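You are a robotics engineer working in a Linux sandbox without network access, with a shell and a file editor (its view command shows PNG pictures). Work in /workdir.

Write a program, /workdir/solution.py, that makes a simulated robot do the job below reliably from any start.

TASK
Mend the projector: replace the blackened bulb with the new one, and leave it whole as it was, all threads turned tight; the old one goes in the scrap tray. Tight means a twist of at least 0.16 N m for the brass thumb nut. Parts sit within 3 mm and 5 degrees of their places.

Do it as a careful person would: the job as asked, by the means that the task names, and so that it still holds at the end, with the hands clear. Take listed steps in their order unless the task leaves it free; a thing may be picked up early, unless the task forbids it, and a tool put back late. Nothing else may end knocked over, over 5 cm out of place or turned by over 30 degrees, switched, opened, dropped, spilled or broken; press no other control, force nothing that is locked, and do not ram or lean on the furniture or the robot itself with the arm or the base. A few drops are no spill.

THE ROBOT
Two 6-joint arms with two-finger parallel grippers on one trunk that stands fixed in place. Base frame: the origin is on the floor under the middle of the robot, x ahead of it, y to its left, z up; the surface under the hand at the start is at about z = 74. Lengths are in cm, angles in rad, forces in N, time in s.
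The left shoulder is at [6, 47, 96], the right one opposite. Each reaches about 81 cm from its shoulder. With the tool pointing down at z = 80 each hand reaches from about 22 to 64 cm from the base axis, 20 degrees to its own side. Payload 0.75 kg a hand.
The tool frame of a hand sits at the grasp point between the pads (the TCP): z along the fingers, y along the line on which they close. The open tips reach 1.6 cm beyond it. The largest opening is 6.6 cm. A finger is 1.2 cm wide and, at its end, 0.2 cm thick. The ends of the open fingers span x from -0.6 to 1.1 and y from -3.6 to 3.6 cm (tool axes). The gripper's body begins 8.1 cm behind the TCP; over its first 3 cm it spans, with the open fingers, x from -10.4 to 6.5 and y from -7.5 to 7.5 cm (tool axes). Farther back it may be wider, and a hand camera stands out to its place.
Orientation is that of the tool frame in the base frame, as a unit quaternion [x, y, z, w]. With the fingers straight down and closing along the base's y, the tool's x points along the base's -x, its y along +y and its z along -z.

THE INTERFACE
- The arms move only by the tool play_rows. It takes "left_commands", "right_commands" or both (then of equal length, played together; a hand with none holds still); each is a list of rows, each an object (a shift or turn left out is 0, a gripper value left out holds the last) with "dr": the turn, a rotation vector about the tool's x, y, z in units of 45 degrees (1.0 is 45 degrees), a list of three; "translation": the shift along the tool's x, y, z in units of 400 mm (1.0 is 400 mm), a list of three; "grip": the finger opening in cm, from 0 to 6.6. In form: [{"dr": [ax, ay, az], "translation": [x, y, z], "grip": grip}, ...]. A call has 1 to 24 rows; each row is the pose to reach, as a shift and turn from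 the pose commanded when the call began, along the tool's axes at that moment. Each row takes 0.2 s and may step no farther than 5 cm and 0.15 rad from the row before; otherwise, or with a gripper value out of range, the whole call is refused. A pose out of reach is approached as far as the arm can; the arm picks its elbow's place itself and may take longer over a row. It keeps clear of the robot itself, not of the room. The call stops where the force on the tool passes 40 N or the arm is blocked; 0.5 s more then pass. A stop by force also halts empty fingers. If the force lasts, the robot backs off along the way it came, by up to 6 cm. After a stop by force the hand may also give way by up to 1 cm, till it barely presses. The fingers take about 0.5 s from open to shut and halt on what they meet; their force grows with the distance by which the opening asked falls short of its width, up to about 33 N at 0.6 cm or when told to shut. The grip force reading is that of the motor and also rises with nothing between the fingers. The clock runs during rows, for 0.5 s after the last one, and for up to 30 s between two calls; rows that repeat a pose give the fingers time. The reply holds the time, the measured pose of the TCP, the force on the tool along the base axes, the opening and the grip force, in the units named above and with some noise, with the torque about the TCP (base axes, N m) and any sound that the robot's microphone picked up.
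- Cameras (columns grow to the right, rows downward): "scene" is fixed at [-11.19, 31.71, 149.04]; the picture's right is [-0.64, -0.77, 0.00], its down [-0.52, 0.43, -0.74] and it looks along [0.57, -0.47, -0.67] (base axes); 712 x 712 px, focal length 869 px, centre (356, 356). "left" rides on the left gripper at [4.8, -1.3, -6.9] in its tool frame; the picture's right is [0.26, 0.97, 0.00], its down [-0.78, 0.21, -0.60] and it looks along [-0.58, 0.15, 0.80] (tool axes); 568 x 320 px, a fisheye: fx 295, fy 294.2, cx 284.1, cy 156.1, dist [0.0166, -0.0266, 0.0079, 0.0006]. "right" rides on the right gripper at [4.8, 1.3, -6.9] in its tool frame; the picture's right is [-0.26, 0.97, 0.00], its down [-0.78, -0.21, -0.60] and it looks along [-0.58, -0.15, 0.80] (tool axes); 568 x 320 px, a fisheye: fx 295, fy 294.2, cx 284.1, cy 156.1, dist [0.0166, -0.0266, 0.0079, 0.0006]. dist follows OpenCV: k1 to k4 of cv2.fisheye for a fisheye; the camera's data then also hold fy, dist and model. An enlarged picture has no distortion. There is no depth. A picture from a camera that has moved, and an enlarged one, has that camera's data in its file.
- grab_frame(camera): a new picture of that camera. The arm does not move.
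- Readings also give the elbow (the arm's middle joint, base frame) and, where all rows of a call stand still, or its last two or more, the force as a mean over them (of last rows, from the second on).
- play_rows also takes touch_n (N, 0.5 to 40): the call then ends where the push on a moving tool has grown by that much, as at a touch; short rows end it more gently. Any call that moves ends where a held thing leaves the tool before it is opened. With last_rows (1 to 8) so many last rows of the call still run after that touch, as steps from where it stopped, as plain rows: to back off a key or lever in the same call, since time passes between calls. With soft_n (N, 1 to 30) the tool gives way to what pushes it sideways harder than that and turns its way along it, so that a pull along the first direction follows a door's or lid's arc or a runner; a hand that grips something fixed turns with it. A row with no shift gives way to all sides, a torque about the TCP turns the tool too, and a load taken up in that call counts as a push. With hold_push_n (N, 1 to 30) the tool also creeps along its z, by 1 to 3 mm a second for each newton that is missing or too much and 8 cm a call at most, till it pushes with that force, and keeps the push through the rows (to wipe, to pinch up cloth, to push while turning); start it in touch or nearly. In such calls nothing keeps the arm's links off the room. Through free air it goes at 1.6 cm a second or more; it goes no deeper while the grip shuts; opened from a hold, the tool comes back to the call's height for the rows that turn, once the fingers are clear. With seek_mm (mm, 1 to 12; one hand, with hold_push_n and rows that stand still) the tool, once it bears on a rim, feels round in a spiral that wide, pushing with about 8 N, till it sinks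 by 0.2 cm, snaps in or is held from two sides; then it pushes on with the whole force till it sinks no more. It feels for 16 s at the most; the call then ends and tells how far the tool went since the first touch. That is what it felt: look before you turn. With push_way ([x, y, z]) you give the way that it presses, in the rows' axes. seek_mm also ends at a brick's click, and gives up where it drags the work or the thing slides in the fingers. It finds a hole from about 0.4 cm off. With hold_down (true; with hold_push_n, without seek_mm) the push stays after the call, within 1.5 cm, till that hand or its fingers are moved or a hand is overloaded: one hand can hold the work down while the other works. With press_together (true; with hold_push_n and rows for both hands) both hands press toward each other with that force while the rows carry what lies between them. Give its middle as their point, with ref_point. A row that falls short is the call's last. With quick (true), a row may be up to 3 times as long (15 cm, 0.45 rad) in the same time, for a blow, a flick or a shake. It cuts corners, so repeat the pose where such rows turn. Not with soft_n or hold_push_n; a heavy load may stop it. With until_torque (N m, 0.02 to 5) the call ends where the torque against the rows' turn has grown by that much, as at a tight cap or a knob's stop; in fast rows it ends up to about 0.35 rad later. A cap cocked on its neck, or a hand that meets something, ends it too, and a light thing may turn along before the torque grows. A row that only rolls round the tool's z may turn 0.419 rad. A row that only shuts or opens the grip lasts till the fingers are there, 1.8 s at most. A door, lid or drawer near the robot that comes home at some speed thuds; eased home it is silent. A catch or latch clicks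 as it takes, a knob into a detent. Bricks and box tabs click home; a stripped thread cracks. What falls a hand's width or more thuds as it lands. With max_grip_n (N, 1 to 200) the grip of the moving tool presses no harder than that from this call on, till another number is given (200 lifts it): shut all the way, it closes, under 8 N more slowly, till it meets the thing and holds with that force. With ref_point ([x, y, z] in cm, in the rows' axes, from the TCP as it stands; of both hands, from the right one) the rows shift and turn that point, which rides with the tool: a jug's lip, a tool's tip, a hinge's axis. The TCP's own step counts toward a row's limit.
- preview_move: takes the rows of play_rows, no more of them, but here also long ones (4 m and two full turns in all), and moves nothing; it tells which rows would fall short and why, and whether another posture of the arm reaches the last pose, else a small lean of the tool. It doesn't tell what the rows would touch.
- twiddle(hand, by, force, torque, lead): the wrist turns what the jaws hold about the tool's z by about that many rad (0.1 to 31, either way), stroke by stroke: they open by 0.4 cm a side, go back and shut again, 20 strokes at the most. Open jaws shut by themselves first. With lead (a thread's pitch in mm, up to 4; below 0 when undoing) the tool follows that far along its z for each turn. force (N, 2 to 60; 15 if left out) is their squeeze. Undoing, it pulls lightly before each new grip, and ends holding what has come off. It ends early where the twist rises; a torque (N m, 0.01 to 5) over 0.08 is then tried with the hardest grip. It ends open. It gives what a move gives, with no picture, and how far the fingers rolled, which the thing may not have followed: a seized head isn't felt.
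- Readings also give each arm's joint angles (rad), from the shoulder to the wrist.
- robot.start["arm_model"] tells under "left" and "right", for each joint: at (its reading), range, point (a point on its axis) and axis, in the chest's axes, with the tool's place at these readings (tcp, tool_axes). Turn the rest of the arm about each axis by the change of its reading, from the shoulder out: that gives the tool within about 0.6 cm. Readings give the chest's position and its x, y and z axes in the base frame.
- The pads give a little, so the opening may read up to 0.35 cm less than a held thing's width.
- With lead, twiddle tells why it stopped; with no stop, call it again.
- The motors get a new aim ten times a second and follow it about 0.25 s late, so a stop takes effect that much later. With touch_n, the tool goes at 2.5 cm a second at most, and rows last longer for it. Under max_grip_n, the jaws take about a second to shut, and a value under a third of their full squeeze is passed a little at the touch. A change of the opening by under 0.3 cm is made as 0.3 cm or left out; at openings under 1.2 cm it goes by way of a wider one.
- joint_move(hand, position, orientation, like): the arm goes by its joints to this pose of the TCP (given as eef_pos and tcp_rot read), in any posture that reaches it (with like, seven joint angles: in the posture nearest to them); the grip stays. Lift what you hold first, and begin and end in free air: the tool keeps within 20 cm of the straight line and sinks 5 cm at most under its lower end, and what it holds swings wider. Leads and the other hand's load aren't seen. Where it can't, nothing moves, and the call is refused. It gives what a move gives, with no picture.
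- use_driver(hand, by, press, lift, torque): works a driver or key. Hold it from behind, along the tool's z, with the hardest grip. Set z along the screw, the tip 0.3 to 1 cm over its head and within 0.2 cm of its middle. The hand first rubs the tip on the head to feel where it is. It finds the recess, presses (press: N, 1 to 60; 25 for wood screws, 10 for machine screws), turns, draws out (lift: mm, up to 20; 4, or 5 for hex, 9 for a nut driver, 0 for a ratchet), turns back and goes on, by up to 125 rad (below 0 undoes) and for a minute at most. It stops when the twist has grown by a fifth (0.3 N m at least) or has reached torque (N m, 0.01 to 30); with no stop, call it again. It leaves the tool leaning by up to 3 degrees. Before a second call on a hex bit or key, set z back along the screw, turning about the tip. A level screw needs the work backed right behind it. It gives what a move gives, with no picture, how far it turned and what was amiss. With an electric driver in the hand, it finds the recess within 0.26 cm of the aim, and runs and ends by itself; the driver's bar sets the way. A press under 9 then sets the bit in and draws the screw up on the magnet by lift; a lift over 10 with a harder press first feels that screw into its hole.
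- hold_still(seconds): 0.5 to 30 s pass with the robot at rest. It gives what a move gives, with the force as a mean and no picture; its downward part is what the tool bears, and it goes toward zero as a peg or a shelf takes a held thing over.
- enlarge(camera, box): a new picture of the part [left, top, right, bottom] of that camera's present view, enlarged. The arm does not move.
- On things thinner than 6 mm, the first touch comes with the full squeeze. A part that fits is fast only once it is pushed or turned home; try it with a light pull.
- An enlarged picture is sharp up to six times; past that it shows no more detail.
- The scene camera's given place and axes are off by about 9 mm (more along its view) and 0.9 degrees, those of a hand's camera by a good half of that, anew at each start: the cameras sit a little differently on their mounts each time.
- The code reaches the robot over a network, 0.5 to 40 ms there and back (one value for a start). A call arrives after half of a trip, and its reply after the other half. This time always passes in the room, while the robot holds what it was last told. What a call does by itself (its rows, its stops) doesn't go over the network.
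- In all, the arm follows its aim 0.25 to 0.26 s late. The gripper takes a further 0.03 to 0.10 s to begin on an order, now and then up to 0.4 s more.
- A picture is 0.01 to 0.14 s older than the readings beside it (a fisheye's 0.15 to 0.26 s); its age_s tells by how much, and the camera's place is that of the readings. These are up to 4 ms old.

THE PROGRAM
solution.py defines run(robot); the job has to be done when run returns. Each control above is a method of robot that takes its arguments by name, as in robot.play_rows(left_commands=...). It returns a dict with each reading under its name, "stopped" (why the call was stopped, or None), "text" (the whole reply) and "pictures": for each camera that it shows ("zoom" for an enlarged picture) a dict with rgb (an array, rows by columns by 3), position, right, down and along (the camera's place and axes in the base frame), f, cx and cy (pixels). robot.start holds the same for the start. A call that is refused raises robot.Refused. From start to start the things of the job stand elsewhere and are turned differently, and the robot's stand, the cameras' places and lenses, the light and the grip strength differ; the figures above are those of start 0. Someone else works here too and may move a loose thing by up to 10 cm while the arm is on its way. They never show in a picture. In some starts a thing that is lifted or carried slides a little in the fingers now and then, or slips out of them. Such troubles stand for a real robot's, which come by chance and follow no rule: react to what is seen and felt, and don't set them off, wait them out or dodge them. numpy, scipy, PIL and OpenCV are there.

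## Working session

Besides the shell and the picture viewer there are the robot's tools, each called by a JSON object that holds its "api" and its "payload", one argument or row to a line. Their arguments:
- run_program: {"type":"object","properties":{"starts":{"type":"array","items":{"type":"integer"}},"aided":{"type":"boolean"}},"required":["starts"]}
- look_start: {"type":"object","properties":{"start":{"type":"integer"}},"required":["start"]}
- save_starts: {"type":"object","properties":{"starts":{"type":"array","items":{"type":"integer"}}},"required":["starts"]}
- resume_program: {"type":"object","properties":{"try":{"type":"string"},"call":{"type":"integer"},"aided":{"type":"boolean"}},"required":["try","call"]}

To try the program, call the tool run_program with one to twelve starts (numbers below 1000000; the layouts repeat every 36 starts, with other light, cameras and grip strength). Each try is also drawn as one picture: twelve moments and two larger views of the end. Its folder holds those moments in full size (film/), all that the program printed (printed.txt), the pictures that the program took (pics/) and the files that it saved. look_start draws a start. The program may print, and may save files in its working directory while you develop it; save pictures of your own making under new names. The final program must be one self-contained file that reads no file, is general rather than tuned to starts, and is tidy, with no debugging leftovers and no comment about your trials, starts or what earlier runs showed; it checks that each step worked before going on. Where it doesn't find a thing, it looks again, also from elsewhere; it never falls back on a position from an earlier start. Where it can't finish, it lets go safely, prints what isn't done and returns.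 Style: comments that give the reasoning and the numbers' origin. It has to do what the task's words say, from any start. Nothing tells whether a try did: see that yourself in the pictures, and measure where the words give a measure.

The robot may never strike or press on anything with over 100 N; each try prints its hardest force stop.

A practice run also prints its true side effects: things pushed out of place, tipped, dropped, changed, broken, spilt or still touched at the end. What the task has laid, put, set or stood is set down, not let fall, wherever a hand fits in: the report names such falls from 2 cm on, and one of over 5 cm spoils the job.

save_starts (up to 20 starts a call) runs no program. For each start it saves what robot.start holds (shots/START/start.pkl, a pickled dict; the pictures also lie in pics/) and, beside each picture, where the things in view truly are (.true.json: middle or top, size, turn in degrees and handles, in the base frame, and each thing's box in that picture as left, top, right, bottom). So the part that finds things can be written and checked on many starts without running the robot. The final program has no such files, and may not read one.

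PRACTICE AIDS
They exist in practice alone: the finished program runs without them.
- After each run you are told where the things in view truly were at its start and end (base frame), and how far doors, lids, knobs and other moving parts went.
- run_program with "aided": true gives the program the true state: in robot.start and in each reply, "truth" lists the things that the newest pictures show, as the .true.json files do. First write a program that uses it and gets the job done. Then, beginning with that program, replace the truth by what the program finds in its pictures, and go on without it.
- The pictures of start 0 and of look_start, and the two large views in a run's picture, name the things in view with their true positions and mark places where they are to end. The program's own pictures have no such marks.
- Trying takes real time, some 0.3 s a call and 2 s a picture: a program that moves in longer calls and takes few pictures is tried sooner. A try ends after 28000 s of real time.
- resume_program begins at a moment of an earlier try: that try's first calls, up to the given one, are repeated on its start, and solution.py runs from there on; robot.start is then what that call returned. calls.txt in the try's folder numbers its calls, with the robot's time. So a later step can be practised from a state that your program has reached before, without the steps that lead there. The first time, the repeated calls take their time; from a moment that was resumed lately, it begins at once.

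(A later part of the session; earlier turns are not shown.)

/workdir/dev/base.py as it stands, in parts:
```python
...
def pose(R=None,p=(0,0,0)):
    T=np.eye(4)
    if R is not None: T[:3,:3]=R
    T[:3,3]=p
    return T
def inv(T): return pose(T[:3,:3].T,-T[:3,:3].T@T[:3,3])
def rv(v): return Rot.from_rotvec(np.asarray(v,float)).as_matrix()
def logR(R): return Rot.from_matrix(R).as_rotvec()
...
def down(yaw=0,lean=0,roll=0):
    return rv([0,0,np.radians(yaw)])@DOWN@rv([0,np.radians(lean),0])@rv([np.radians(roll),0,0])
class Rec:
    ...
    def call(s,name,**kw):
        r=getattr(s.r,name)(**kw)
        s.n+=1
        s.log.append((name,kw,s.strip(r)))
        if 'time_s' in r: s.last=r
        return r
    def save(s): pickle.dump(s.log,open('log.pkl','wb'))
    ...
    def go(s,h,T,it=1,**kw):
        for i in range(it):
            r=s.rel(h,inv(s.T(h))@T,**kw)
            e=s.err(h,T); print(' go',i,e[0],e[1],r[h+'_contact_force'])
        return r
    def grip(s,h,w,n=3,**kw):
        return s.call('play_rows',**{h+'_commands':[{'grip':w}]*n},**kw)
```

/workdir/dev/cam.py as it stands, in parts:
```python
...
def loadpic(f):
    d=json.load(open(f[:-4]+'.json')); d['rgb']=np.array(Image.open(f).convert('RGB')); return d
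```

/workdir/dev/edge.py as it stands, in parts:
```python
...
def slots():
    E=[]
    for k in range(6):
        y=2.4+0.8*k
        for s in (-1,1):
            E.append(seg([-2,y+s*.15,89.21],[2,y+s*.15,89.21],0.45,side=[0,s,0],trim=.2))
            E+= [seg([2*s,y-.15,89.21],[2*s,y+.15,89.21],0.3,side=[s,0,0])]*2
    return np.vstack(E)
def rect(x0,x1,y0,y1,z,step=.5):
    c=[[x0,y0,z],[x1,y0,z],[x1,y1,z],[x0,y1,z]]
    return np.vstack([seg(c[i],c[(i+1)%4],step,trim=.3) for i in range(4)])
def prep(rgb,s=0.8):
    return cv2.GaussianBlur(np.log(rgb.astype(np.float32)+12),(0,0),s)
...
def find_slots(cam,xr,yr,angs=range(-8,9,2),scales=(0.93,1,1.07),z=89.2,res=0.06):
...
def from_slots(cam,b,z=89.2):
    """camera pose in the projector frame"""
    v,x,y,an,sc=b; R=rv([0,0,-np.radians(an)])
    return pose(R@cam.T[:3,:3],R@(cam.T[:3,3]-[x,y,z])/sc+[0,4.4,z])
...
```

View /workdir/pics/a.jpg

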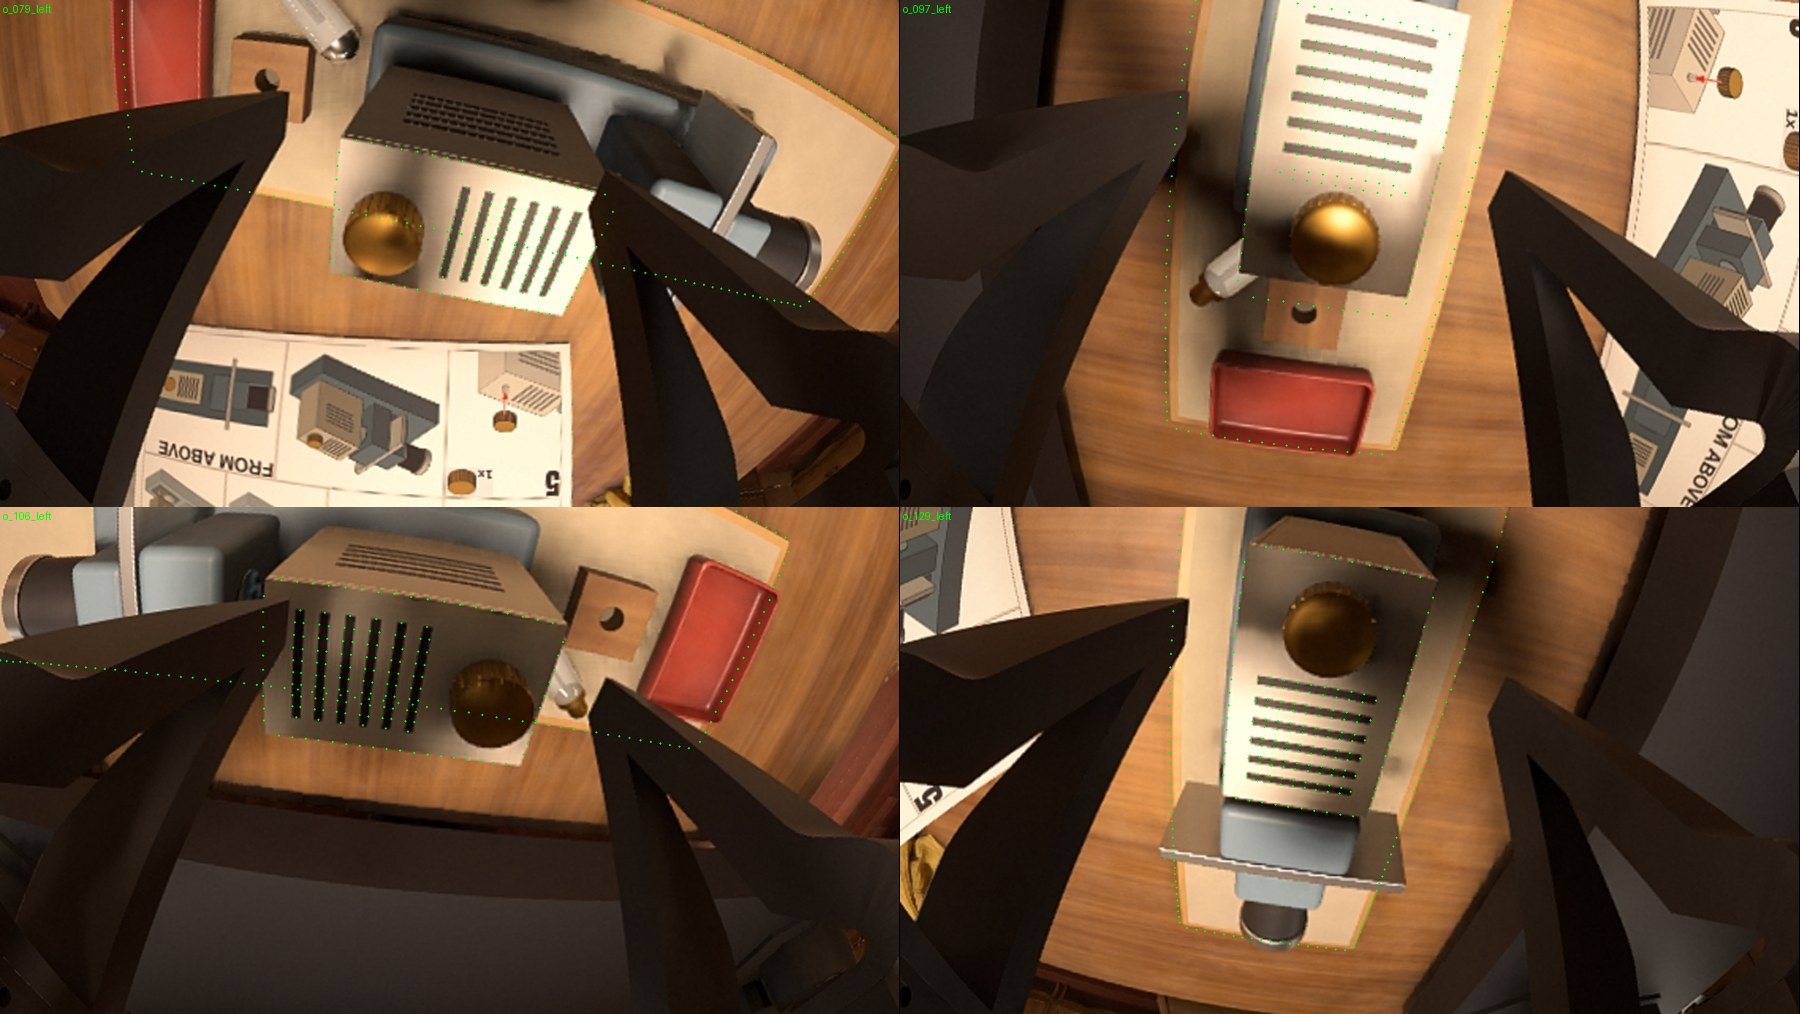

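```bash
cd /workdir/dev && cat > kin.py <<'E'
JJ=[0,1,3,4,5,6]
class Kin:
    def __init__(s,start,h):
        m=start['arm_model'][h]; C=np.array([0,0,96.])
        s.q0=np.array(m['at'])[JJ]; s.lim=np.array(m['range'])[JJ]; s.pt=np.array(m['point'])[JJ]+C
        a=np.array(m['axis'])[JJ]; s.ax=a/np.linalg.norm(a,axis=1,keepdims=True)
        u,_,v=np.linalg.svd(np.array(m['tool_axes']).T); s.T0=pose(u@v,np.array(m['tcp'])+C)
    def chain(s,q):
        M=np.eye(4); A=[];P=[]
        Rs=Rot.from_rotvec(s.ax*(np.asarray(q)-s.q0)[:,None]).as_matrix()
        for i in range(6):
            A.append(M[:3,:3]@s.ax[i]); P.append(M[:3,:3]@s.pt[i]+M[:3,3])
            M=M@pose(Rs[i],s.pt[i]-Rs[i]@s.pt[i])
        return M@s.T0,np.array(A),np.array(P)
    def fk(s,q): return s.chain(q)[0]
    def jac(s,q):
        T,A,P=s.chain(q); return T,np.vstack([np.cross(A,T[:3,3]-P).T,A.T])
    def ik(s,T,q,n=40):
        q=np.array(q,float); W=np.array([1,1,1,20,20,20.])
        for _ in range(n):
            X,J=s.jac(q); e=np.r_[T[:3,3]-X[:3,3],logR(T[:3,:3]@X[:3,:3].T)]*W
            if np.linalg.norm(e)<1e-3: break
            J=J*W[:,None]; d=np.linalg.solve(J.T@J+np.eye(6)*(0.01+0.3*np.linalg.norm(e)),J.T@e)
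            q=q+d*min(1,0.4/np.abs(d).max())
        return q,np.linalg.norm(e)
E
cat > t3.py <<'E'
for f in ('base','cam','edge','kin'): exec(open(f+'.py').read())
log=pickle.load(open('../runs/005_start0/log.pkl','rb'))
h='left'; K=Kin(log[0][2],h)
def TT(r): return pose(Rot.from_quat(r[h+'_tcp_rot']).as_matrix(),r[h+'_eef_pos'])
C=K.T0.copy(); qp=K.q0
for i,(n,kw,r) in enumerate(log):
    if h+'_commands' not in kw: continue
    row=kw[h+'_commands'][-1]
    C=C@pose(rv(np.array(row.get('dr',[0,0,0]))*np.pi/4),np.array(row.get('translation',[0,0,0]))*40)
    q=np.array(r[h+'_joint angles'])[JJ]; F=K.fk(q); T=TT(r)
    qc,e=K.ik(C,q); J=K.jac(q)[1]; J[:3]/=100
    tau=J.T@np.r_[r[h+'_contact_force'],r[h+'_wrist_torque']]
    if i<20 or i>62: print(i,'fk',F[:3,3]-T[:3,3],'mv',np.sign(np.round(q-qp,3)).astype(int),'cmd-q',np.round((qc-q)*1000).astype(int),'tau',tau)
    qp=q
E
python3 t3.py
```

```text
2 fk [0.01 0.01 0.02] mv [ 1  1 -1 -1  1  1] cmd-q [ -2  11 -20   2   9  -2] tau [-0.07  0.74  2.11  0.07  1.54  0.01]
3 fk [-0.   -0.   -0.02] mv [ 0  1 -1  0  1  1] cmd-q [-5  5 -7  6  1 -8] tau [-0.05  0.79  2.03 -0.09  1.45  0.  ]
4 fk [ 0.03  0.02 -0.02] mv [-1  0  0  0  0 -1] cmd-q [-4 -1  7  9 -7 -8] tau [ 0.11 -0.5   0.17 -0.01  0.55  0.02]
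5 fk [ 0.02 -0.   -0.03] mv [ 0  0  1  1 -1 -1] cmd-q [-3 -5  9  9 -6 -2] tau [ 0.49 -0.5  -1.21  0.13 -0.81 -0.01]
7 fk [ 0.01 -0.01 -0.02] mv [0 0 1 1 0 0] cmd-q [-3 -5  7  7 -6 -2] tau [-0.13 -0.59 -1.32 -0.11 -0.86  0.02]
9 fk [-0.02 -0.03 -0.02] mv [ 0  0  0  1  0 -1] cmd-q [-3 -5  7  6 -6 -1] tau [-0.35  0.16  0.6  -0.2   0.42  0.02]
11 fk [-0.03 -0.03 -0.02] mv [0 0 0 1 0 0] cmd-q [-3 -5  7  4 -6 -1] tau [-0.41  0.8   1.06 -0.2   0.5   0.04]
13 fk [-0.06 -0.03 -0.03] mv [ 0  0  1  1 -1  0] cmd-q [-3 -5  2  2 -2 -1] tau [ 0.37  0.3   0.02  0.09 -0.26 -0.  ]
15 fk [-0.05 -0.04 -0.03] mv [0 0 0 0 0 0] cmd-q [-2 -8  7  2 -4  0] tau [ 0.29 -0.1  -0.12  0.03 -0.12 -0.01]
16 fk [-0.05 -0.04 -0.03] mv [0 0 0 0 0 0] cmd-q [  0 -11  12   2  -6   2] tau [-0.02  0.3   0.16 -0.09 -0.1  -0.  ]
17 fk [-0.06 -0.05 -0.03] mv [0 0 1 0 0 0] cmd-q [  2 -14  12   2  -8   3] tau [ 0.34 -0.67 -1.6   0.09 -1.06  0.  ]
18 fk [-0.06 -0.04 -0.03] mv [0 0 0 0 0 0] cmd-q [  3 -17  17   2 -10   5] tau [ 0.15 -0.62 -1.47  0.   -0.98 -0.02]
19 fk [-0.06 -0.04 -0.03] mv [0 0 0 0 0 0] cmd-q [  2 -14  12   2  -8   3] tau [-0.05 -0.96 -1.86 -0.06 -1.18  0.01]
63 fk [-0.06 -0.02 -0.06] mv [ 1 -1  1 -1 -1  1] cmd-q [ -1 -17  14   2 -11  -2] tau [-0.11 -0.15 -1.39 -0.04 -1.09 -0.  ]
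64 fk [-0.07 -0.03  0.02] mv [ 0 -1  1  0 -1 -1] cmd-q [  1 -22   8   2  -4  -1] tau [-0.42 -0.14 -2.14 -0.15 -1.74 -0.01]
65 fk [-0.05 -0.01  0.03] mv [ 1 -1  0  0  1  1] cmd-q [  0 -24   3   1   0  -2] tau [ 0.43  0.23 -1.14  0.22 -1.16 -0.01]
67 fk [ 0.   -0.   -0.01] mv [ 1 -1  1 -1 -1  1] cmd-q [  1 -25  12   1  -8   1] tau [-0.57 -0.27 -1.91 -0.15 -1.32  0.04]
68 fk [ 0.01 -0.01  0.05] mv [ 0 -1  1  0 -1  0] cmd-q [  0 -22   9   2  -4   4] tau [-0.39 -0.28 -2.25 -0.1  -1.58 -0.  ]
69 fk [ 0.   -0.    0.01] mv [ 0  0  1  0 -1  1] cmd-q [ -1 -21   4   4   1  -1] tau [-0.19 -0.34 -2.05 -0.01 -1.46  0.01]
71 fk [-0.01  0.02  0.04] mv [-1  0 -1  0  1 -1] cmd-q [ -4 -16  -3   6   2  -8] tau [-0.16  1.13  0.28 -0.1  -0.41 -0.01]
72 fk [ 0.   -0.01 -0.01] mv [ 0  0 -1  0  1 -1] cmd-q [ -5 -11  -9   7   7  -8] tau [0.16 0.88 1.1  0.08 0.37 0.03]
73 fk [-0.01  0.   -0.02] mv [ 0  1 -1  0  1  0] cmd-q [-6 -7  3  8 -5 -9] tau [-0.24  0.28  1.28 -0.13  0.82  0.03]
75 fk [ 0.03 -0.   -0.01] mv [-1  1 -1  1 -1 -1] cmd-q [-4  3 -1  4 -6 -7] tau [0.15 0.39 1.98 0.13 1.43 0.03]
76 fk [ 0.   -0.01 -0.  ] mv [ 0  1 -1  0 -1 -1] cmd-q [-2  2  0 -2 -7 -3] tau [0.07 0.33 1.74 0.1  1.32 0.03]
77 fk [-0.01 -0.01  0.01] mv [ 0  0  0 -1 -1  0] cmd-q [ 0  0  2  4 -6  1] tau [-0.29  0.2   1.44 -0.05  1.08  0.01]
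79 fk [ 0.02  0.03 -0.08] mv [-1 -1  1  1 -1 -1] cmd-q [ -4 -19   7  14  -6  -9] tau [-0.26  0.18 -1.72  0.04 -1.27 -0.01]
80 fk [ 0.    0.   -0.04] mv [-1 -1  1  1 -1 -1] cmd-q [ -3 -23   9   9  -2  -7] tau [-0.15  0.61 -1.24  0.01 -1.2  -0.03]
81 fk [-0.01 -0.01  0.06] mv [ 0 -1  0  1  1 -1] cmd-q [  0 -20   9   1   0   2] tau [-0.26  0.27 -2.    0.11 -1.7   0.01]
83 fk [ 0.03  0.   -0.06] mv [ 1  1 -1 -1  1  1] cmd-q [ 1  4 -4  0  5  0] tau [-0.88  0.44  1.87 -0.09  1.69 -0.05]
84 fk [-0.03 -0.01 -0.05] mv [ 1  1 -1 -1  1 -1] cmd-q [-2  1  1  3  1  1] tau [0.05 1.32 2.17 0.26 1.52 0.01]
85 fk [-0.03 -0.01 -0.05] mv [0 0 0 0 0 0] cmd-q [-3 -5 11  5 -7  1] tau [0.09 0.61 1.53 0.24 1.3  0.02]
87 fk [-0.    0.01 -0.01] mv [-1 -1  1  1 -1 -1] cmd-q [ -1 -24  11   6  -5   2] tau [ 0.45 -0.32 -2.09  0.15 -1.56  0.02]
88 fk [0.01 0.   0.01] mv [ 0 -1  1  1  0  0] cmd-q [  1 -24  12   7  -4   3] tau [-0.51 -0.33 -2.15 -0.21 -1.7  -0.01]
89 fk [-0.03 -0.03 -0.  ] mv [ 1 -1  1  0  0  1] cmd-q [  2 -21   6   6  -1   3] tau [-0.05 -0.17 -2.15 -0.11 -1.67 -0.01]
91 fk [ 0.03  0.02 -0.04] mv [-1  1 -1  1  1 -1] cmd-q [-3 -1  6  5 -6 -5] tau [-0.03  1.2   2.35  0.03  1.47  0.  ]
92 fk [-0.02  0.03 -0.08] mv [-1  1  0  0 -1 -1] cmd-q [-2  5  7  3 -5 -6] tau [ 0.29 -1.04 -0.9   0.15 -0.19 -0.02]
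93 fk [-0.03  0.02  0.01] mv [ 0  1  0  0  0 -1] cmd-q [-1  1 11  2 -4  0] tau [ 0.32 -0.07  0.68  0.15  0.62  0.02]
95 fk [ 0.01 -0.01  0.06] mv [-1 -1  1 -1  1  1] cmd-q [ -2 -21   9   4   6   1] tau [-0.21  0.   -1.78 -0.05 -1.67 -0.02]
96 fk [-0.01 -0.03  0.05] mv [ 0 -1  0  0  1  1] cmd-q [ -4 -23   8   7   1   1] tau [ 0.27  0.22 -0.85  0.09 -0.94  0.  ]
97 fk [0.02 0.03 0.01] mv [-1 -1  1  1 -1  0] cmd-q [ -2 -19   6   4  -1  -2] tau [ 0.31  0.27 -1.95  0.08 -1.77 -0.01]
99 fk [-0.01  0.   -0.05] mv [-1  1 -1  1  1  1] cmd-q [ -3  -6  12   5 -11   3] tau [ 0.12  0.23  1.69 -0.2   1.67 -0.01]
100 fk [0.   0.01 0.  ] mv [-1  1  1  1 -1  1] cmd-q [-2  4 11  4 -5  3] tau [-0.23 -1.23 -0.78 -0.03  0.02  0.04]
101 fk [ 0.    0.01 -0.06] mv [ 0  1 -1  0  1  0] cmd-q [ 0  0  9  1 -3  4] tau [ 0.45  0.44  1.38  0.02  1.16 -0.01]
103 fk [-0.03  0.    0.03] mv [ 1 -1  1 -1 -1  1] cmd-q [  0 -24  15  -7 -13   2] tau [ 0.05  0.1  -1.83 -0.18 -1.38  0.02]
104 fk [-0.03  0.01 -0.03] mv [ 0 -1  1 -1 -1  1] cmd-q [  1 -24  13  -1 -10  -1] tau [ 0.41  0.18 -1.66  0.02 -1.34  0.07]
105 fk [0.   0.01 0.02] mv [ 0 -1  1  0 -1  0] cmd-q [  1 -20   8   3  -6  -4] tau [ 0.5   0.3  -1.67 -0.04 -1.32  0.04]
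107 fk [-0.05 -0.06  0.09] mv [-1  1 -1  1  1  1] cmd-q [-4  8 -7  8  4  7] tau [-0.41  0.56  1.88 -0.21  1.26 -0.06]
108 fk [-0.02 -0.01 -0.03] mv [-1  1 -1  1  1  1] cmd-q [-3  6 -4  6 -2  0] tau [-0.38  0.57  2.03 -0.22  1.4  -0.  ]
109 fk [-0.03 -0.05  0.02] mv [ 0  1 -1 -1  1  0] cmd-q [ -3   0   8   4 -11  -3] tau [ 0.2   0.88  2.19  0.11  1.39 -0.01]
111 fk [-0.01 -0.    0.03] mv [-1  1 -1 -1  1  1] cmd-q [-5  2  2  4 -5  3] tau [ 0.27  0.31  1.87  0.15  1.52 -0.01]
112 fk [0.04 0.05 0.03] mv [-1  0  0  0  0  1] cmd-q [-2  3 -2  4  0  2] tau [-0.07  0.58  1.45 -0.12  0.99 -0.02]
113 fk [-0.05 -0.05  0.03] mv [ 1  0 -1  0  1  0] cmd-q [-3  3 -1  5  3  1] tau [ 0.28  1.55  2.4   0.03  1.35 -0.03]
```

```bash
cd /workdir/dev && cat > e2.py <<'E'
def run(robot):
    R=Rec(robot); rng=np.random.default_rng(1)
    nut=[t for t in robot.start['truth'] if 'nut' in t['name']][0]['centre']
    try:
        R.go('right',pose(down(0),[30,-30,103]))
        for h,sg in (('left',1),('right',-1)):
            K=Kin(robot.start,h)
            R.go(h,pose(down(0,0),[30,sg*30,100]))
            R.go(h,pose(down(0,0),[42,sg*40,84]))
            for w in (6.6,5,3.5,2,0.8,0):
                R.grip(h,w,n=5); R.call('grab_frame',camera=h); R.call('enlarge',camera=h,box=[150,0,420,270])
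            R.grip(h,6.6)
            R.go(h,pose(down(0,0),[30,sg*25,104]))
            n=0
            while n<22:
                yaw=rng.uniform(-170,20) if sg>0 else rng.uniform(-20,170)
                Rm=down(yaw,rng.uniform(-10,45),rng.uniform(-25,25))
                d=rng.uniform(8,22)
                p=np.array([nut[0],nut[1]+4,89])-Rm@np.array([-0.3*d+2,0,d])+rng.uniform(-2,2,3)
                T=pose(Rm,p); q0=np.array(R.last[h+'_joint angles'])[JJ]
                q,e=K.ik(T,q0)
                if e>0.01 or p[2]<97 or np.any(q<K.lim[:,0]+.1) or np.any(q>K.lim[:,1]-.1) or q[2]<0.4 or q[4]<0.5 or np.abs(q-q0).max()>1.6: continue
                n+=1
                R.go(h,T,hold=1); R.call('grab_frame',camera=h)
            R.go(h,pose(down(0,0),[30,sg*30,103]))
        R.call('grab_frame',camera='scene')
    finally: R.save()
E
cat base.py kin.py e2.py > ../solution.py
```

```text
(no output)
```

{"api": "run_program", "payload": {
  "starts": [0,8],
  "aided": true
}}

```text
start 0: the program ran to its end; ended at 147 s after 136 calls; force stops 0; side effects: none; picture: runs/006_start0/film.png
truly, at the start (base frame, cm): louvred cover middle [36.7, 7.9, 84.3], turned -90.0 degrees; new bulb middle [32.1, -2.3, 76.3], turned -43.0 degrees; brass thumb nut middle [36.7, 5.1, 89.9], turned -90.0 degrees; scrap tray top [36.7, -12.8, 75.4], turned -90.0 degrees; projector middle [36.7, 14.9, 82.6], turned -90.0 degrees; scrap tray middle [36.7, -12.8, 76.1], turned -90.0 degrees; short lap board middle [36.7, 13.5, 75.4], turned -90.0 degrees; projector leaflet middle [69.8, 3.4, 87.3], turned -78.0 degrees
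truly, at the end (base frame, cm): louvred cover middle [36.7, 7.9, 84.3], turned -90.0 degrees; new bulb middle [32.1, -2.3, 76.3], turned -43.0 degrees; brass thumb nut middle [36.7, 5.1, 89.9], turned -90.0 degrees; scrap tray top [36.7, -12.8, 75.4], turned -90.0 degrees; projector middle [36.7, 14.9, 82.6], turned -90.0 degrees; scrap tray middle [36.7, -12.8, 76.1], turned -90.0 degrees; short lap board middle [36.7, 13.5, 75.4], turned -90.0 degrees
-0.18  0.67  0.26] [-0.2, 0.5, -2.8]
 go 0 [-0.05  0.12  0.3 ] [-0.34 -0.7   0.22] [0.3, 0.1, -2.8]
 go 0 [-0.2   0.05 -1.32] [ 1.7   1.06 -0.71] [-0.2, -1.4, 1.6]
 go 0 [0.09 0.01 0.28] [-0.91 -0.25  0.82] [-3.5, 6.3, -2.1]
 go 0 [-0.1   0.07 -0.07] [ 0.66  0.11 -0.48] [-0.4, 2.9, -0.5]
 go 0 [-0.08 -0.25  0.07] [-0.69  0.01  0.25] [-4.1, 8.7, -2.7]
 go 0 [0.17 0.35 0.45] [-0.43 -0.28 -0.21] [3.4, -5.0, 1.2]
 go 0 [-0.18  0.01 -0.53] [1.05 0.16 0.09] [-1.5, 7.1, -1.6]
 go 0 [-0.22 -0.04  0.66] [-0.9  -0.42  0.35] [5.0, -5.1, 2.6]
 go 0 [ 0.41  0.1  -0.98] [ 0.54  0.67 -0.24] [-3.4, 2.4, -0.3]
 go 0 [-0.19  0.25  1.06] [-0.79 -0.94 -0.04] [4.2, -9.0, 2.2]
 go 0 [-0.2  -0.02 -0.35] [ 0.54  0.51 -0.58] [4.2, -4.5, 1.2]
 go 0 [ 0.34 -0.26 -0.53] [ 0.24 -0.03  0.1 ] [0.0, 0.1, 0.8]
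 go 0 [-0.25  0.01  0.26] [-0.11 -0.23  0.69] [3.9, -2.8, 2.1]
 go 0 [-0.05  0.15 -0.44] [-0.46  0.34  0.11] [1.9, 0.8, 2.3]
 go 0 [ 0.48 -0.08  0.08] [-0.11 -0.34 -0.23] [-4.1, -1.6, 0.3]
 go 0 [ 0.13 -0.08  0.98] [ 1.03 -0.57 -0.34] [0.2, 0.1, -3.7]
 go 0 [ 0.1   0.39 -0.87] [ 0.15  0.94 -0.24] [-3.9, -7.2, -4.0]
 go 0 [-0.2   0.03  0.04] [-0.21  0.23  0.52] [-5.2, -7.3, -5.0]
 go 0 [ 0.07 -0.2  -0.5 ] [-0.34 -0.17 -0.34] [0.7, 1.7, 2.3]
 go 0 [ 0.1  -0.06  0.38] [ 0.53  0.23 -0.05] [-1.4, -0.2, 1.1]
 go 0 [-0.    0.04 -0.01] [-0.21 -0.43  0.31] [-6.4, -10.8, -3.7]
 go 0 [-0.01 -0.36  1.32] [ 0.93 -0.6  -0.27] [8.3, 11.1, 2.9]
 go 0 [0.06 0.03 0.18] [0.34 0.01 0.04] [6.0, 13.7, 3.7]
 go 0 [-0.09 -0.04 -0.15] [-0.13  0.49 -0.06] [4.3, 11.5, 2.0]
 go 0 [ 0.19  0.39 -1.08] [-0.76  0.15  0.15] [-3.4, -8.3, -0.8]
 go 0 [-0.14 -0.2  -0.26] [-0.28  0.35 -0.05] [-1.6, -5.8, -1.8]
 go 0 [ 0.09 -0.14  1.15] [ 0.99 -0.31  0.14] [2.6, 10.1, 0.6]
 go 0 [ 0.08  0.38 -1.06] [-1.05  0.31 -0.29] [-5.0, -8.3, -4.8]
 go 0 [-0.22 -0.22  1.1 ] [ 0.78 -0.73 -0.21] [4.8, 9.0, 1.6]
 go 0 [-0.05  0.11 -1.12] [-0.86  0.85 -0.04] [-4.2, -8.0, -2.3]
 go 0 [ 0.15 -0.32  0.57] [ 0.91 -0.49  0.28] [-1.7, -3.1, -1.7]
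 go 0 [-0.09  0.14  0.67] [ 0.36 -0.15  0.31] [4.6, 14.7, 2.8]
 go 0 [-0.21 -0.01 -0.  ] [-0.02 -0.1  -0.29] [6.6, 7.7, 1.0]
 go 0 [ 0.55  0.13 -1.21] [-1.22  0.32 -0.62] [-2.4, -12.4, -2.9]
 go 0 [-0.49 -0.23  1.1 ] [ 0.91 -0.25  0.96] [4.7, 9.8, 3.5]
 go 0 [ 0.19  0.43 -1.27] [-0.75  0.56 -0.09] [-6.8, -8.8, -5.6]
 go 0 [ 0.27 -0.55  0.86] [ 0.75 -0.34 -0.59] [0.4, 7.6, 2.1]
 go 0 [-0.24  0.26 -1.  ] [-0.73  0.33  0.13] [1.3, 3.6, 2.9]
 go 0 [ 0.03 -0.07  0.41] [-0.46 -0.23 -0.11] [3.7, 3.0, 1.1]

start 8: the program ran to its end; ended at 141 s after 136 calls; force stops 0; side effects: none; picture: runs/006_start8/film.png
truly, at the start (base frame, cm): louvred cover middle [36.7, 2.9, 84.3], turned -90.0 degrees; new bulb middle [31.4, -11.1, 76.3], turned -22.0 degrees; brass thumb nut middle [36.7, 0.1, 89.9], turned -90.0 degrees; scrap tray top [41.9, -17.6, 75.4], turned -78.0 degrees; projector middle [36.7, 9.9, 82.6], turned -90.0 degrees; scrap tray middle [41.9, -17.6, 76.1], turned -78.0 degrees; short lap board middle [36.7, 8.5, 75.4], turned -90.0 degrees; projector leaflet middle [64.9, 2.3, 87.3], turned -102.0 degrees
truly, at the end (base frame, cm): louvred cover middle [36.7, 2.9, 84.3], turned -90.0 degrees; new bulb middle [31.4, -11.1, 76.3], turned -22.0 degrees; brass thumb nut middle [36.7, 0.1, 89.9], turned -90.0 degrees; scrap tray top [41.9, -17.6, 75.4], turned -78.0 degrees; projector middle [36.7, 9.9, 82.6], turned -90.0 degrees; scrap tray middle [41.9, -17.6, 76.1], turned -78.0 degrees; short lap board middle [36.7, 8.5, 75.4], turned -90.0 degrees
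-0.17 -0.18 -0.46] [-0.7, -5.1, 1.7]
 go 0 [-0.03  0.2   0.65] [-0.8  -0.26  0.4 ] [4.2, -5.9, 1.1]
 go 0 [ 0.12 -0.32 -0.79] [ 1.13  0.52 -0.14] [-5.5, 6.2, -3.7]
 go 0 [-0.1   0.02 -0.07] [-0.17 -0.31  0.14] [-3.9, 5.8, -2.2]
 go 0 [-0.11  0.18  0.74] [-0.76 -0.33 -0.47] [5.6, -5.4, 1.8]
 go 0 [ 0.16 -0.05 -0.82] [0.79 0.29 0.09] [-3.0, 8.4, -2.8]
 go 0 [-0.17  0.11  0.84] [-0.81 -0.3  -0.35] [4.1, -6.5, 1.9]
 go 0 [-0.22 -0.14 -0.1 ] [ 0.31 -0.25  0.28] [5.3, -6.0, 1.7]
 go 0 [ 0.62  0.1  -0.71] [0.67 0.83 0.43] [-1.1, 6.5, -2.1]
 go 0 [-0.64  0.04  1.15] [-1.06 -0.96 -0.15] [0.2, 0.2, -2.8]
 go 0 [ 0.33  0.16 -0.21] [ 0.18  0.15 -0.3 ] [3.0, -7.8, 3.4]
 go 0 [ 0.16 -0.1  -0.97] [0.97 0.71 0.35] [-4.4, 6.9, -3.9]
 go 0 [-0.09  0.04 -0.4 ] [0.27 0.02 0.22] [-0.4, 0.0, 1.6]
 go 0 [-0.06  0.08  0.59] [-0.34 -0.11  0.11] [3.2, -2.6, -0.6]
 go 0 [-0.02  0.07 -0.29] [-0.23 -0.23  0.  ] [3.6, 3.0, 1.6]
 go 0 [ 0.19  0.07 -0.08] [-0.34  0.11  0.  ] [-3.9, -1.2, 2.0]
 go 0 [-0.35 -0.12  0.75] [ 0.69 -0.23  0.11] [0.5, 0.9, -2.2]
 go 0 [-0.    0.1  -0.88] [0.05 0.76 0.27] [-7.4, -8.2, -4.2]
 go 0 [-0.02  0.04  1.29] [ 1.23 -0.72  0.16] [4.0, 9.6, 0.7]
 go 0 [ 0.13  0.08 -1.2 ] [-1.22  0.65  0.02] [-0.8, -4.1, -0.9]
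 go 0 [ 0.04 -0.29  0.79] [ 1.34  0.13 -0.33] [2.2, 10.7, 3.9]
 go 0 [-0.15  0.13 -0.06] [-0.55 -0.59  0.25] [3.5, 5.6, 2.2]
 go 0 [-0.05 -0.04 -0.58] [-0.4   0.49 -0.37] [1.1, 1.1, 1.0]
 go 0 [ 0.14  0.15 -0.18] [-0.26  0.12  0.34] [-5.9, -7.8, -3.5]
 go 0 [-0.04  0.    0.04] [-0.03 -0.14 -0.21] [-4.0, -10.5, -2.6]
 go 0 [-0.23 -0.11  1.32] [ 1.19 -0.44  0.33] [5.0, 9.2, 0.7]
 go 0 [ 0.22  0.44 -1.43] [-1.34  0.56 -0.07] [-5.7, -9.4, -5.1]
 go 0 [ 0.01 -0.36 -0.06] [ 0.49 -0.14 -0.74] [-1.8, -7.8, -1.8]
 go 0 [-0.06  0.08  1.17] [ 1.21 -0.11  0.26] [4.8, 9.6, 3.1]
 go 0 [ 0.14  0.23 -0.98] [-1.65  0.26  0.33] [-3.2, -8.9, -2.1]
 go 0 [ 0.05 -0.37  0.97] [ 1.15 -0.39 -0.28] [4.5, 10.4, 1.7]
 go 0 [-0.22  0.29 -1.29] [-1.08  0.69  0.39] [-5.8, -10.1, -4.3]
 go 0 [-0.07  0.05  0.1 ] [ 0.2  -0.32  0.07] [-5.6, -7.5, -2.9]
 go 0 [ 0.17 -0.5   0.92] [ 0.62 -0.5  -0.19] [2.5, 8.7, 2.4]
 go 0 [-0.12  0.26 -0.06] [0.26 0.04 0.2 ] [5.8, 7.1, 1.6]
 go 0 [ 0.4   0.22 -0.87] [-1.25  0.33 -0.4 ] [-1.5, -6.8, -2.3]
 go 0 [-0.3  -0.07  0.31] [ 0.96 -0.17  0.02] [-2.5, -7.1, -0.9]
 go 0 [ 0.06 -0.14  0.94] [ 0.57 -0.25 -0.11] [6.5, 11.0, 1.8]
 go 0 [ 0.24  0.2  -1.24] [-1.53  0.82  0.33] [-5.8, -9.0, -3.5]
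 go 0 [-0.47 -0.33  0.23] [-0.46 -0.23 -0.23] [3.7, 3.7, 0.9]
```

```bash
cd /workdir; ls runs/006_start0/pics/*zoom.png | head -20 | xargs -n1 basename | tr '\n' ' '; cat runs/006_start0/pics/$(ls runs/006_start0/pics | grep zoom.json | head -1); python3 - <<'E'
from PIL import Image
import numpy as np,glob
fs=sorted(glob.glob('/workdir/runs/006_start0/pics/*zoom.png'))
ims=[(255*(np.array(Image.open(fs[i]).convert('RGB'))/255.)**0.5).astype(np.uint8) for i in (0,2,4,6,8,11)]
Image.fromarray(np.vstack([np.hstack(ims[:3]),np.hstack(ims[3:])])).save('/workdir/pics/a.jpg',quality=88)
E
```

```text
007_zoom.png 010_zoom.png 014_zoom.png 017_zoom.png 020_zoom.png 024_zoom.png 087_zoom.png 091_zoom.png 094_zoom.png 097_zoom.png 101_zoom.png 104_zoom.png {"position": [36.79, 38.73, 91.15], "right": [-0.2516, 0.9678, -0.0082], "down": [0.7777, 0.2072, 0.5935], "along": [0.5761, 0.143, -0.8049], "f": 517.6, "cx": 281.5, "cy": 334.8, "age_s": 0.216}
```

View /workdir/pics/a.jpg

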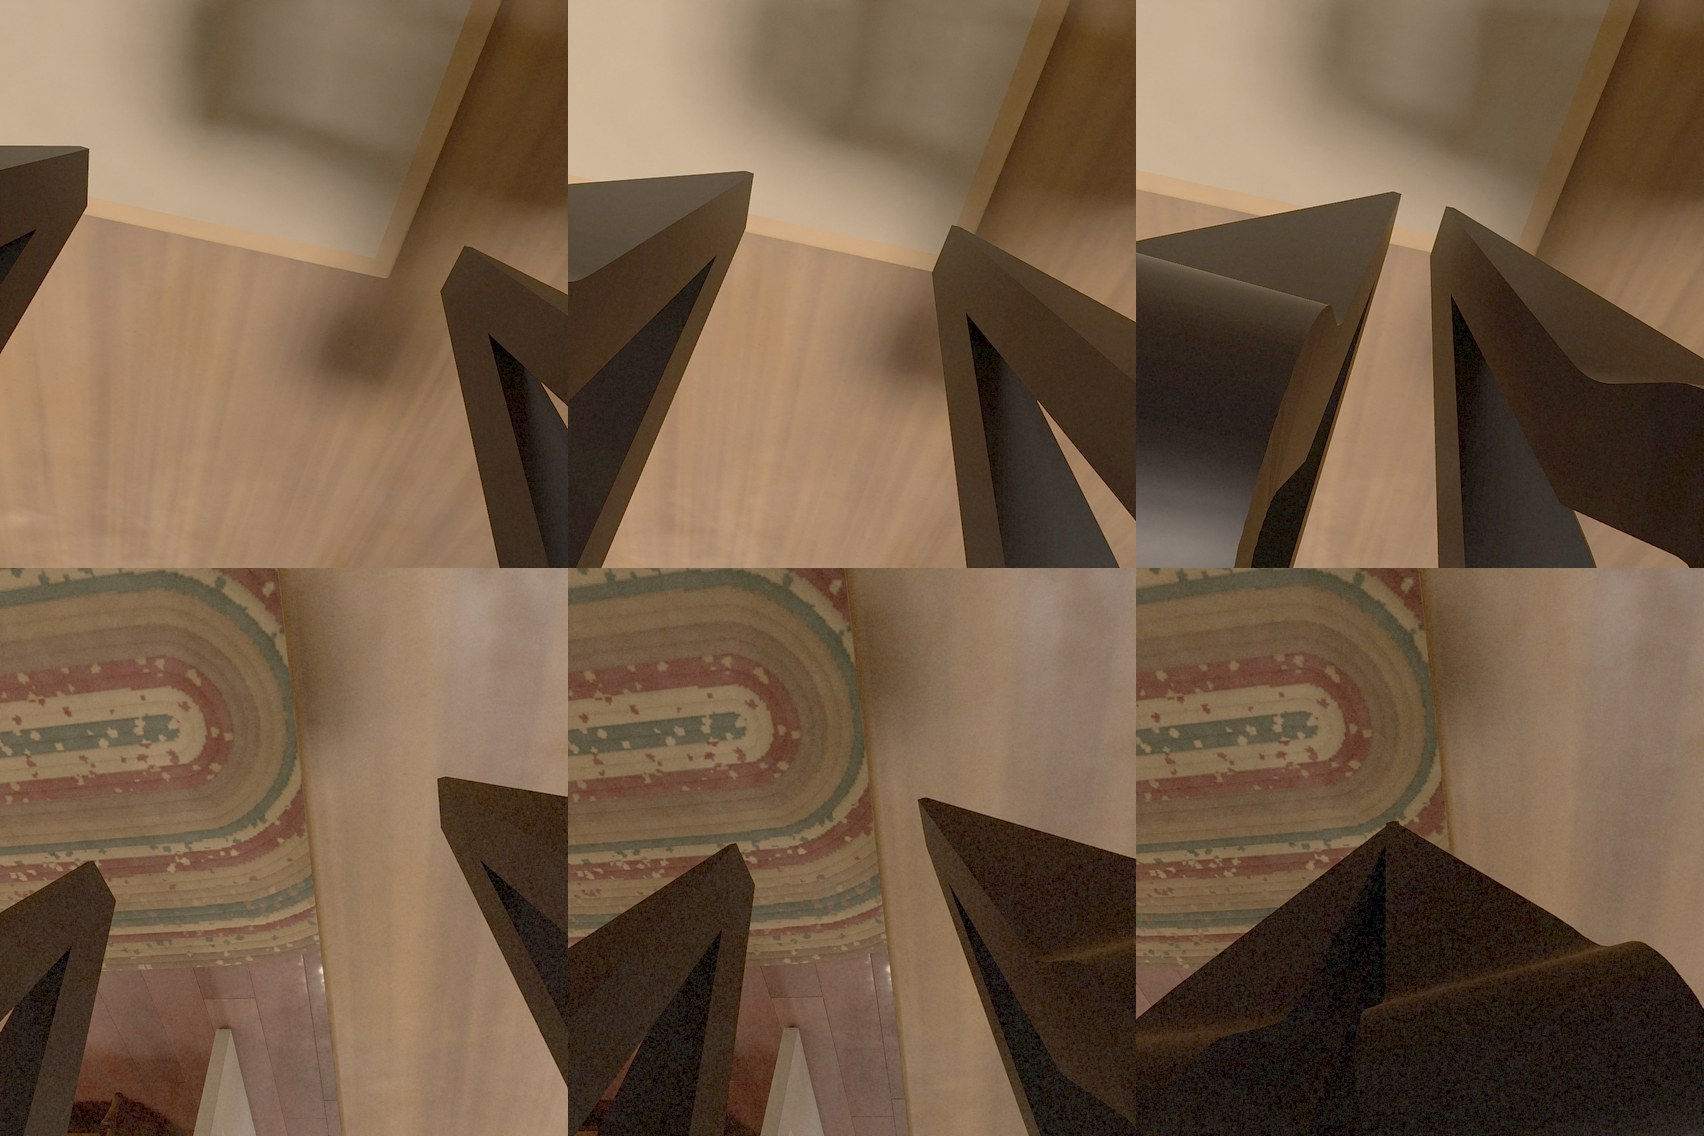

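```bash
cd /workdir/dev && cat > common.py <<'E'
for _f in ('base','cam','edge','kin'): exec(open('/workdir/dev/'+_f+'.py').read())
import glob
def views(run):
    log=pickle.load(open(f'/workdir/runs/{run}/log.pkl','rb'))
    fs=sorted(f for f in glob.glob(f'/workdir/runs/{run}/pics/*.png') if '/000_' not in f); out=[]; last=log[0][2]; i=0
    for n,kw,r in log[1:]:
        if 'time_s' in r: last=r
        if n in('grab_frame','enlarge'):
            out.append(dict(f=fs[i],h=kw['camera'],r=last,zoom=n=='enlarge',truth=r.get('truth'))); i+=1
    return log,out
def dark(c): return ndi.binary_dilation(ndi.binary_opening(c.rgb.max(2)<45,iterations=6),iterations=4)
E
cat > t4.py <<'E'
exec(open('common.py').read())
COVER=([-2.88,-1.98,79.4],[2.88,7.58,89.18]); NUT=([-1.3,-1.3,89.2],[1.3,1.3,90.7])
BODY=[([-4.5,-3.2,76],[4.5,22,79.4]),([-3.2,9,79],[3.2,23,89]),([-6.5,12,80],[6.5,15,90.2])]
E1=np.vstack([slots(),rect(-2.9,2.9,-2,7.6,89.2)])
EB=rect(-9.5,9.5,-22.6,39.4,75,1.0)
out=[]
for run,o in (('006_start0',(36.7,5.1)),('006_start8',(36.7,0.1))):
  log,V=views(run)
  for v in V:
    if v['zoom'] or v['h']=='scene' or v['r'][v['h']+'_eef_pos'][2]<90: continue
    c=Cam(loadpic(v['f'])); b=find_slots(c,(o[0]-3,o[0]+3),(o[1]+1,o[1]+8))
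    if b[0]<0.4: print(v['f'][-12:],b); continue
    mask=dark(c); L=prep(c.rgb); best=None
    for dy in (0,-.8,.8):
        T=from_slots(c,b); T[1,3]+=dy
        T,n,m,sd=fit(c,slots(),T,[2.5,2],mask,[NUT],L,prior=(0.01,3)); T,n,m,sd=fit(c,E1,T,[3,2,1.5],mask,[NUT],L)
        if best is None or n>best[1]: best=(T,n,m,sd)
    T,n,m,sd=best
    T,n,m,sd=fit(c,np.vstack([E1,EB]),T,[3,2,1.5],mask,[NUT,COVER]+BODY,L)
    W=T.copy(); W[:2,3]+=o
    v.update(T=T,W=W,run=run,T0=c.T0,n=n,sd=sd,b=b[0],o=o); out.append(v)
pickle.dump(out,open('t4.pkl','wb'))
E
python3 t4.py; cat > t5.py <<'E'
exec(open('common.py').read())
from scipy.optimize import least_squares
out=pickle.load(open('t4.pkl','rb'))
for run in ('006_start0','006_start8'):
  log,_=views(run)
  for h in ('left','right'):
    K=Kin(log[0][2],h); V=[v for v in out if v['run']==run and v['h']==h and v['n']>120]
    c0=Cam(dict(log[0][2]['pictures'][h],rgb=None)); X0=inv(K.T0)@c0.T
    print(run,h,len(V),'X0',X0[:3,3])
    for v in V:
        q=np.array(v['r'][h+'_joint angles'])[JJ]; v['q']=K.ik(v['T0']@inv(X0),q)[0]
    for name,use in (('joint offsets',np.r_[np.ones(6),np.zeros(6)]),('rigid about tcp',np.r_[np.zeros(6),np.ones(6)]),('both',np.ones(12))):
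        def res(x,pr=True):
            y=x[6:]*use; r=[]
            for v in V:
                T=K.fk(v['q']+y[:6]); T=pose(rv(y[6:9])@T[:3,:3],T[:3,3]+y[9:12]); C=T@X0@pose(rv(x[:3]),x[3:6])
                Tm=v['W']@inv(X0@pose(rv(x[:3]),x[3:6]))
                r.append(np.r_[(Tm[:3,3]-T[:3,3])/0.1,logR(Tm[:3,:3]@T[:3,:3].T)/0.004])
            r=np.array(r)
            return np.r_[r.ravel(),x[:3]/.01,x[3:6]/.5,x[6:15]/.1,x[15:]/1] if pr else r*[.1,.1,.1,.23,.23,.23]
        s=least_squares(res,np.zeros(18),loss='soft_l1'); r=res(s.x,False)
        print(' ',name,'med',np.median(abs(r),0),'\n     cam',np.degrees(s.x[:3]),X0[:3,:3]@s.x[3:6],'dq',np.degrees(s.x[6:15]),s.x[15:])
E
python3 t5.py
```

```text
031_left.png (0.35751307010650635, 37.44, 11.34, 4, 1)
062_left.png (0.3762967586517334, 37.08, 10.919999999999998, 4, 1.07)
080_left.png (0.33542829751968384, 37.32, 9.0, 4, 1)
006_start0 left 18 X0 [ 4.77 -1.29 -6.93]
  joint offsets med [0.09 0.15 0.13 0.17 0.17 0.2 ] 
     cam [-0.58 -0.    0.01] [-0.56  0.36  0.13] dq [-0.06 -0.93  1.24  1.97 -2.11 -3.49  0.    0.    0.  ] [0. 0. 0.]
  rigid about tcp med [0.09 0.1  0.19 0.23 0.35 0.49] 
     cam [-1.19 -2.82  4.08] [-0.47  0.51 -0.07] dq [-0.    0.   -0.    0.   -0.    0.   -2.39  0.83  1.26] [-0.24 -0.41 -0.16]
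  both med [0.06 0.04 0.05 0.12 0.14 0.11] 
     cam [-0.35  0.03  0.04] [-0.52  0.28  0.07] dq [-0.29 -0.68 -0.29  1.73 -1.99 -3.94  0.55  0.73  0.17] [-0.47  0.26 -0.72]
006_start0 right 22 X0 [ 4.78  1.24 -6.94]
  joint offsets med [0.07 0.08 0.1  0.28 0.35 0.18] 
     cam [-0.24  0.34  0.18] [ 0.38  0.35 -0.14] dq [ 2.03  1.56 -1.68 -6.07  0.65 -1.37  0.    0.    0.  ] [0. 0. 0.]
  rigid about tcp med [0.12 0.14 0.37 0.29 0.44 0.38] 
     cam [-0.32 -0.4   1.29] [ 0.46  0.36 -0.28] dq [ 0.    0.    0.    0.    0.   -0.   -3.98 -5.72  3.39] [ 0.1   0.5  -0.35]
  both med [0.08 0.05 0.08 0.3  0.34 0.14] 
     cam [-0.29  0.19  0.08] [ 0.39  0.38 -0.03] dq [ 1.87  0.23 -1.29 -5.5   0.22 -1.96 -1.46  0.33 -0.59] [ 0.05  0.14 -0.99]
006_start8 left 22 X0 [ 4.78 -1.3  -6.93]
  joint offsets med [0.06 0.04 0.06 0.16 0.22 0.12] 
     cam [-0.4  -0.08 -0.07] [ 0.58 -0.09 -0.23] dq [-0.99 -0.4   0.68  2.53 -0.33  0.24  0.    0.    0.  ] [0. 0. 0.]
  rigid about tcp med [0.11 0.08 0.09 0.2  0.42 0.25] 
     cam [-0.28 -0.54  0.9 ] [ 0.39 -0.12 -0.03] dq [-0.    0.    0.   -0.   -0.   -0.   -1.59  2.34  1.98] [ 0.04  0.32 -0.02]
  both med [0.06 0.03 0.06 0.13 0.23 0.11] 
     cam [-0.28 -0.03 -0.03] [ 0.55 -0.1  -0.25] dq [-0.65 -0.61  0.37  2.26 -0.31  0.15  0.2   0.56  0.39] [ 0.16  0.2  -0.39]
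006_start8 right 22 X0 [ 4.8   1.22 -6.91]
  joint offsets med [0.13 0.09 0.11 0.41 0.18 0.15] 
     cam [-0.54  0.02 -0.05] [-0.38 -0.    0.8 ] dq [ 1.53  0.94 -1.72 -4.32  0.87 -5.58  0.    0.    0.  ] [0. 0. 0.]
  rigid about tcp med [0.23 0.08 0.2  0.35 0.41 0.49] 
     cam [-0.61  1.33 -1.82] [-0.23 -0.13  1.16] dq [ 0.    0.   -0.   -0.   -0.   -0.   -3.09 -3.97  3.86] [-0.05  0.45  0.65]
  both med [0.13 0.08 0.09 0.31 0.15 0.13] 
     cam [-0.5  -0.09 -0.14] [-0.34  0.09  1.03] dq [ 2.5  -1.26 -0.98 -4.74  0.52 -4.76 -1.95  1.21 -0.27] [ 0.8   0.01 -1.5 ]
```

```bash
cd /workdir/dev && cat > t6.py <<'E'
exec(open('common.py').read())
from scipy.optimize import least_squares
H=[('006_start0','left',[-0.35,0.03,0.04],[-0.52,0.28,0.07]),('006_start0','right',[-0.29,0.19,0.08],[0.39,0.38,-0.03]),('006_start8','left',[-0.28,-0.03,-0.03],[0.55,-0.1,-0.25]),('006_start8','right',[-0.5,-0.09,-0.14],[-0.34,0.09,1.03])]
D=[]
for run,h,w,t in H:
    log,V=views(run); K=Kin(log[0][2],h); X0=inv(K.T0)@Cam(dict(log[0][2]['pictures'][h],rgb=None)).T
    X=X0@pose(rv(np.radians(w))); X[:3,3]+=t
    V=[v for v in V if v['h']==h and v['r'][h+'_eef_pos'][2]<90]
    for v in V: v['c']=Cam(loadpic(v['f'])); v['w']=v['r'][h+'_gripper_width']; v['L']=prep(v['c'].rgb)
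    print([v['w'] for v in V[::2]], X0[:3].round(4).tolist())
    D.append((X,V))
X,V=D[0]; c=V[1]['c']
def ony(c,uv,y): d=c.ray(uv,X); return X[:3,3]+d*(y-X[1,3])/d[1]
for uv,s in (((89,149),-1),((87,206),-1),((465,246),1),((441,292),1),((499,567),1),((0,352),-1)): print(ony(c,uv,s*3.3))
c=V[5]['c']
for uv,s in (((185,173),-1),((179,226),-1),((384,226),1),((365,272),1),((399,567),1),((33,567),-1)): print(ony(c,uv,s*1.75))
pickle.dump([(X,[{k:v for k,v in u.items() if k not in 'cL'} for u in V]) for X,V in D],open('t6.pkl','wb'))
E
python3 t6.py
```

```text
[6.6, 5.0, 3.5, 2.01, 0.8, 0.0] [[0.2574, -0.775, -0.5771, 4.7728], [0.9663, 0.2061, 0.1542, -1.2858], [-0.0006, -0.5973, 0.802, -6.9258]]
[6.6, 5.0, 3.5, 2.01, 0.8, 0.0] [[-0.255, -0.7756, -0.5775, 4.7822], [0.967, -0.2049, -0.1518, 1.2415], [-0.0006, -0.5971, 0.8022, -6.9366]]
[6.6, 4.99, 3.51, 2.0, 0.81, 0.0] [[0.2565, -0.7748, -0.5779, 4.7837], [0.9665, 0.206, 0.1529, -1.2971], [0.0006, -0.5977, 0.8017, -6.9317]]
[6.6, 4.99, 3.51, 2.0, 0.81, 0.0] [[-0.2553, -0.7749, -0.5782, 4.7978], [0.9669, -0.2048, -0.1525, 1.2222], [-0.0003, -0.5979, 0.8016, -6.9052]]
[ 0.92 -3.3   1.59]
[-0.09 -3.3   1.61]
[0.93 3.3  1.49]
[-0.06  3.3   1.47]
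[-1.14  3.3  -3.39]
[-0.49 -3.3  -1.92]
[ 0.92 -1.75  1.59]
[-0.29 -1.75  2.06]
[0.92 1.75 1.48]
[-0.02  1.75  1.47]
[-0.87  1.75 -3.75]
[ 0.61 -1.75 -5.03]
```

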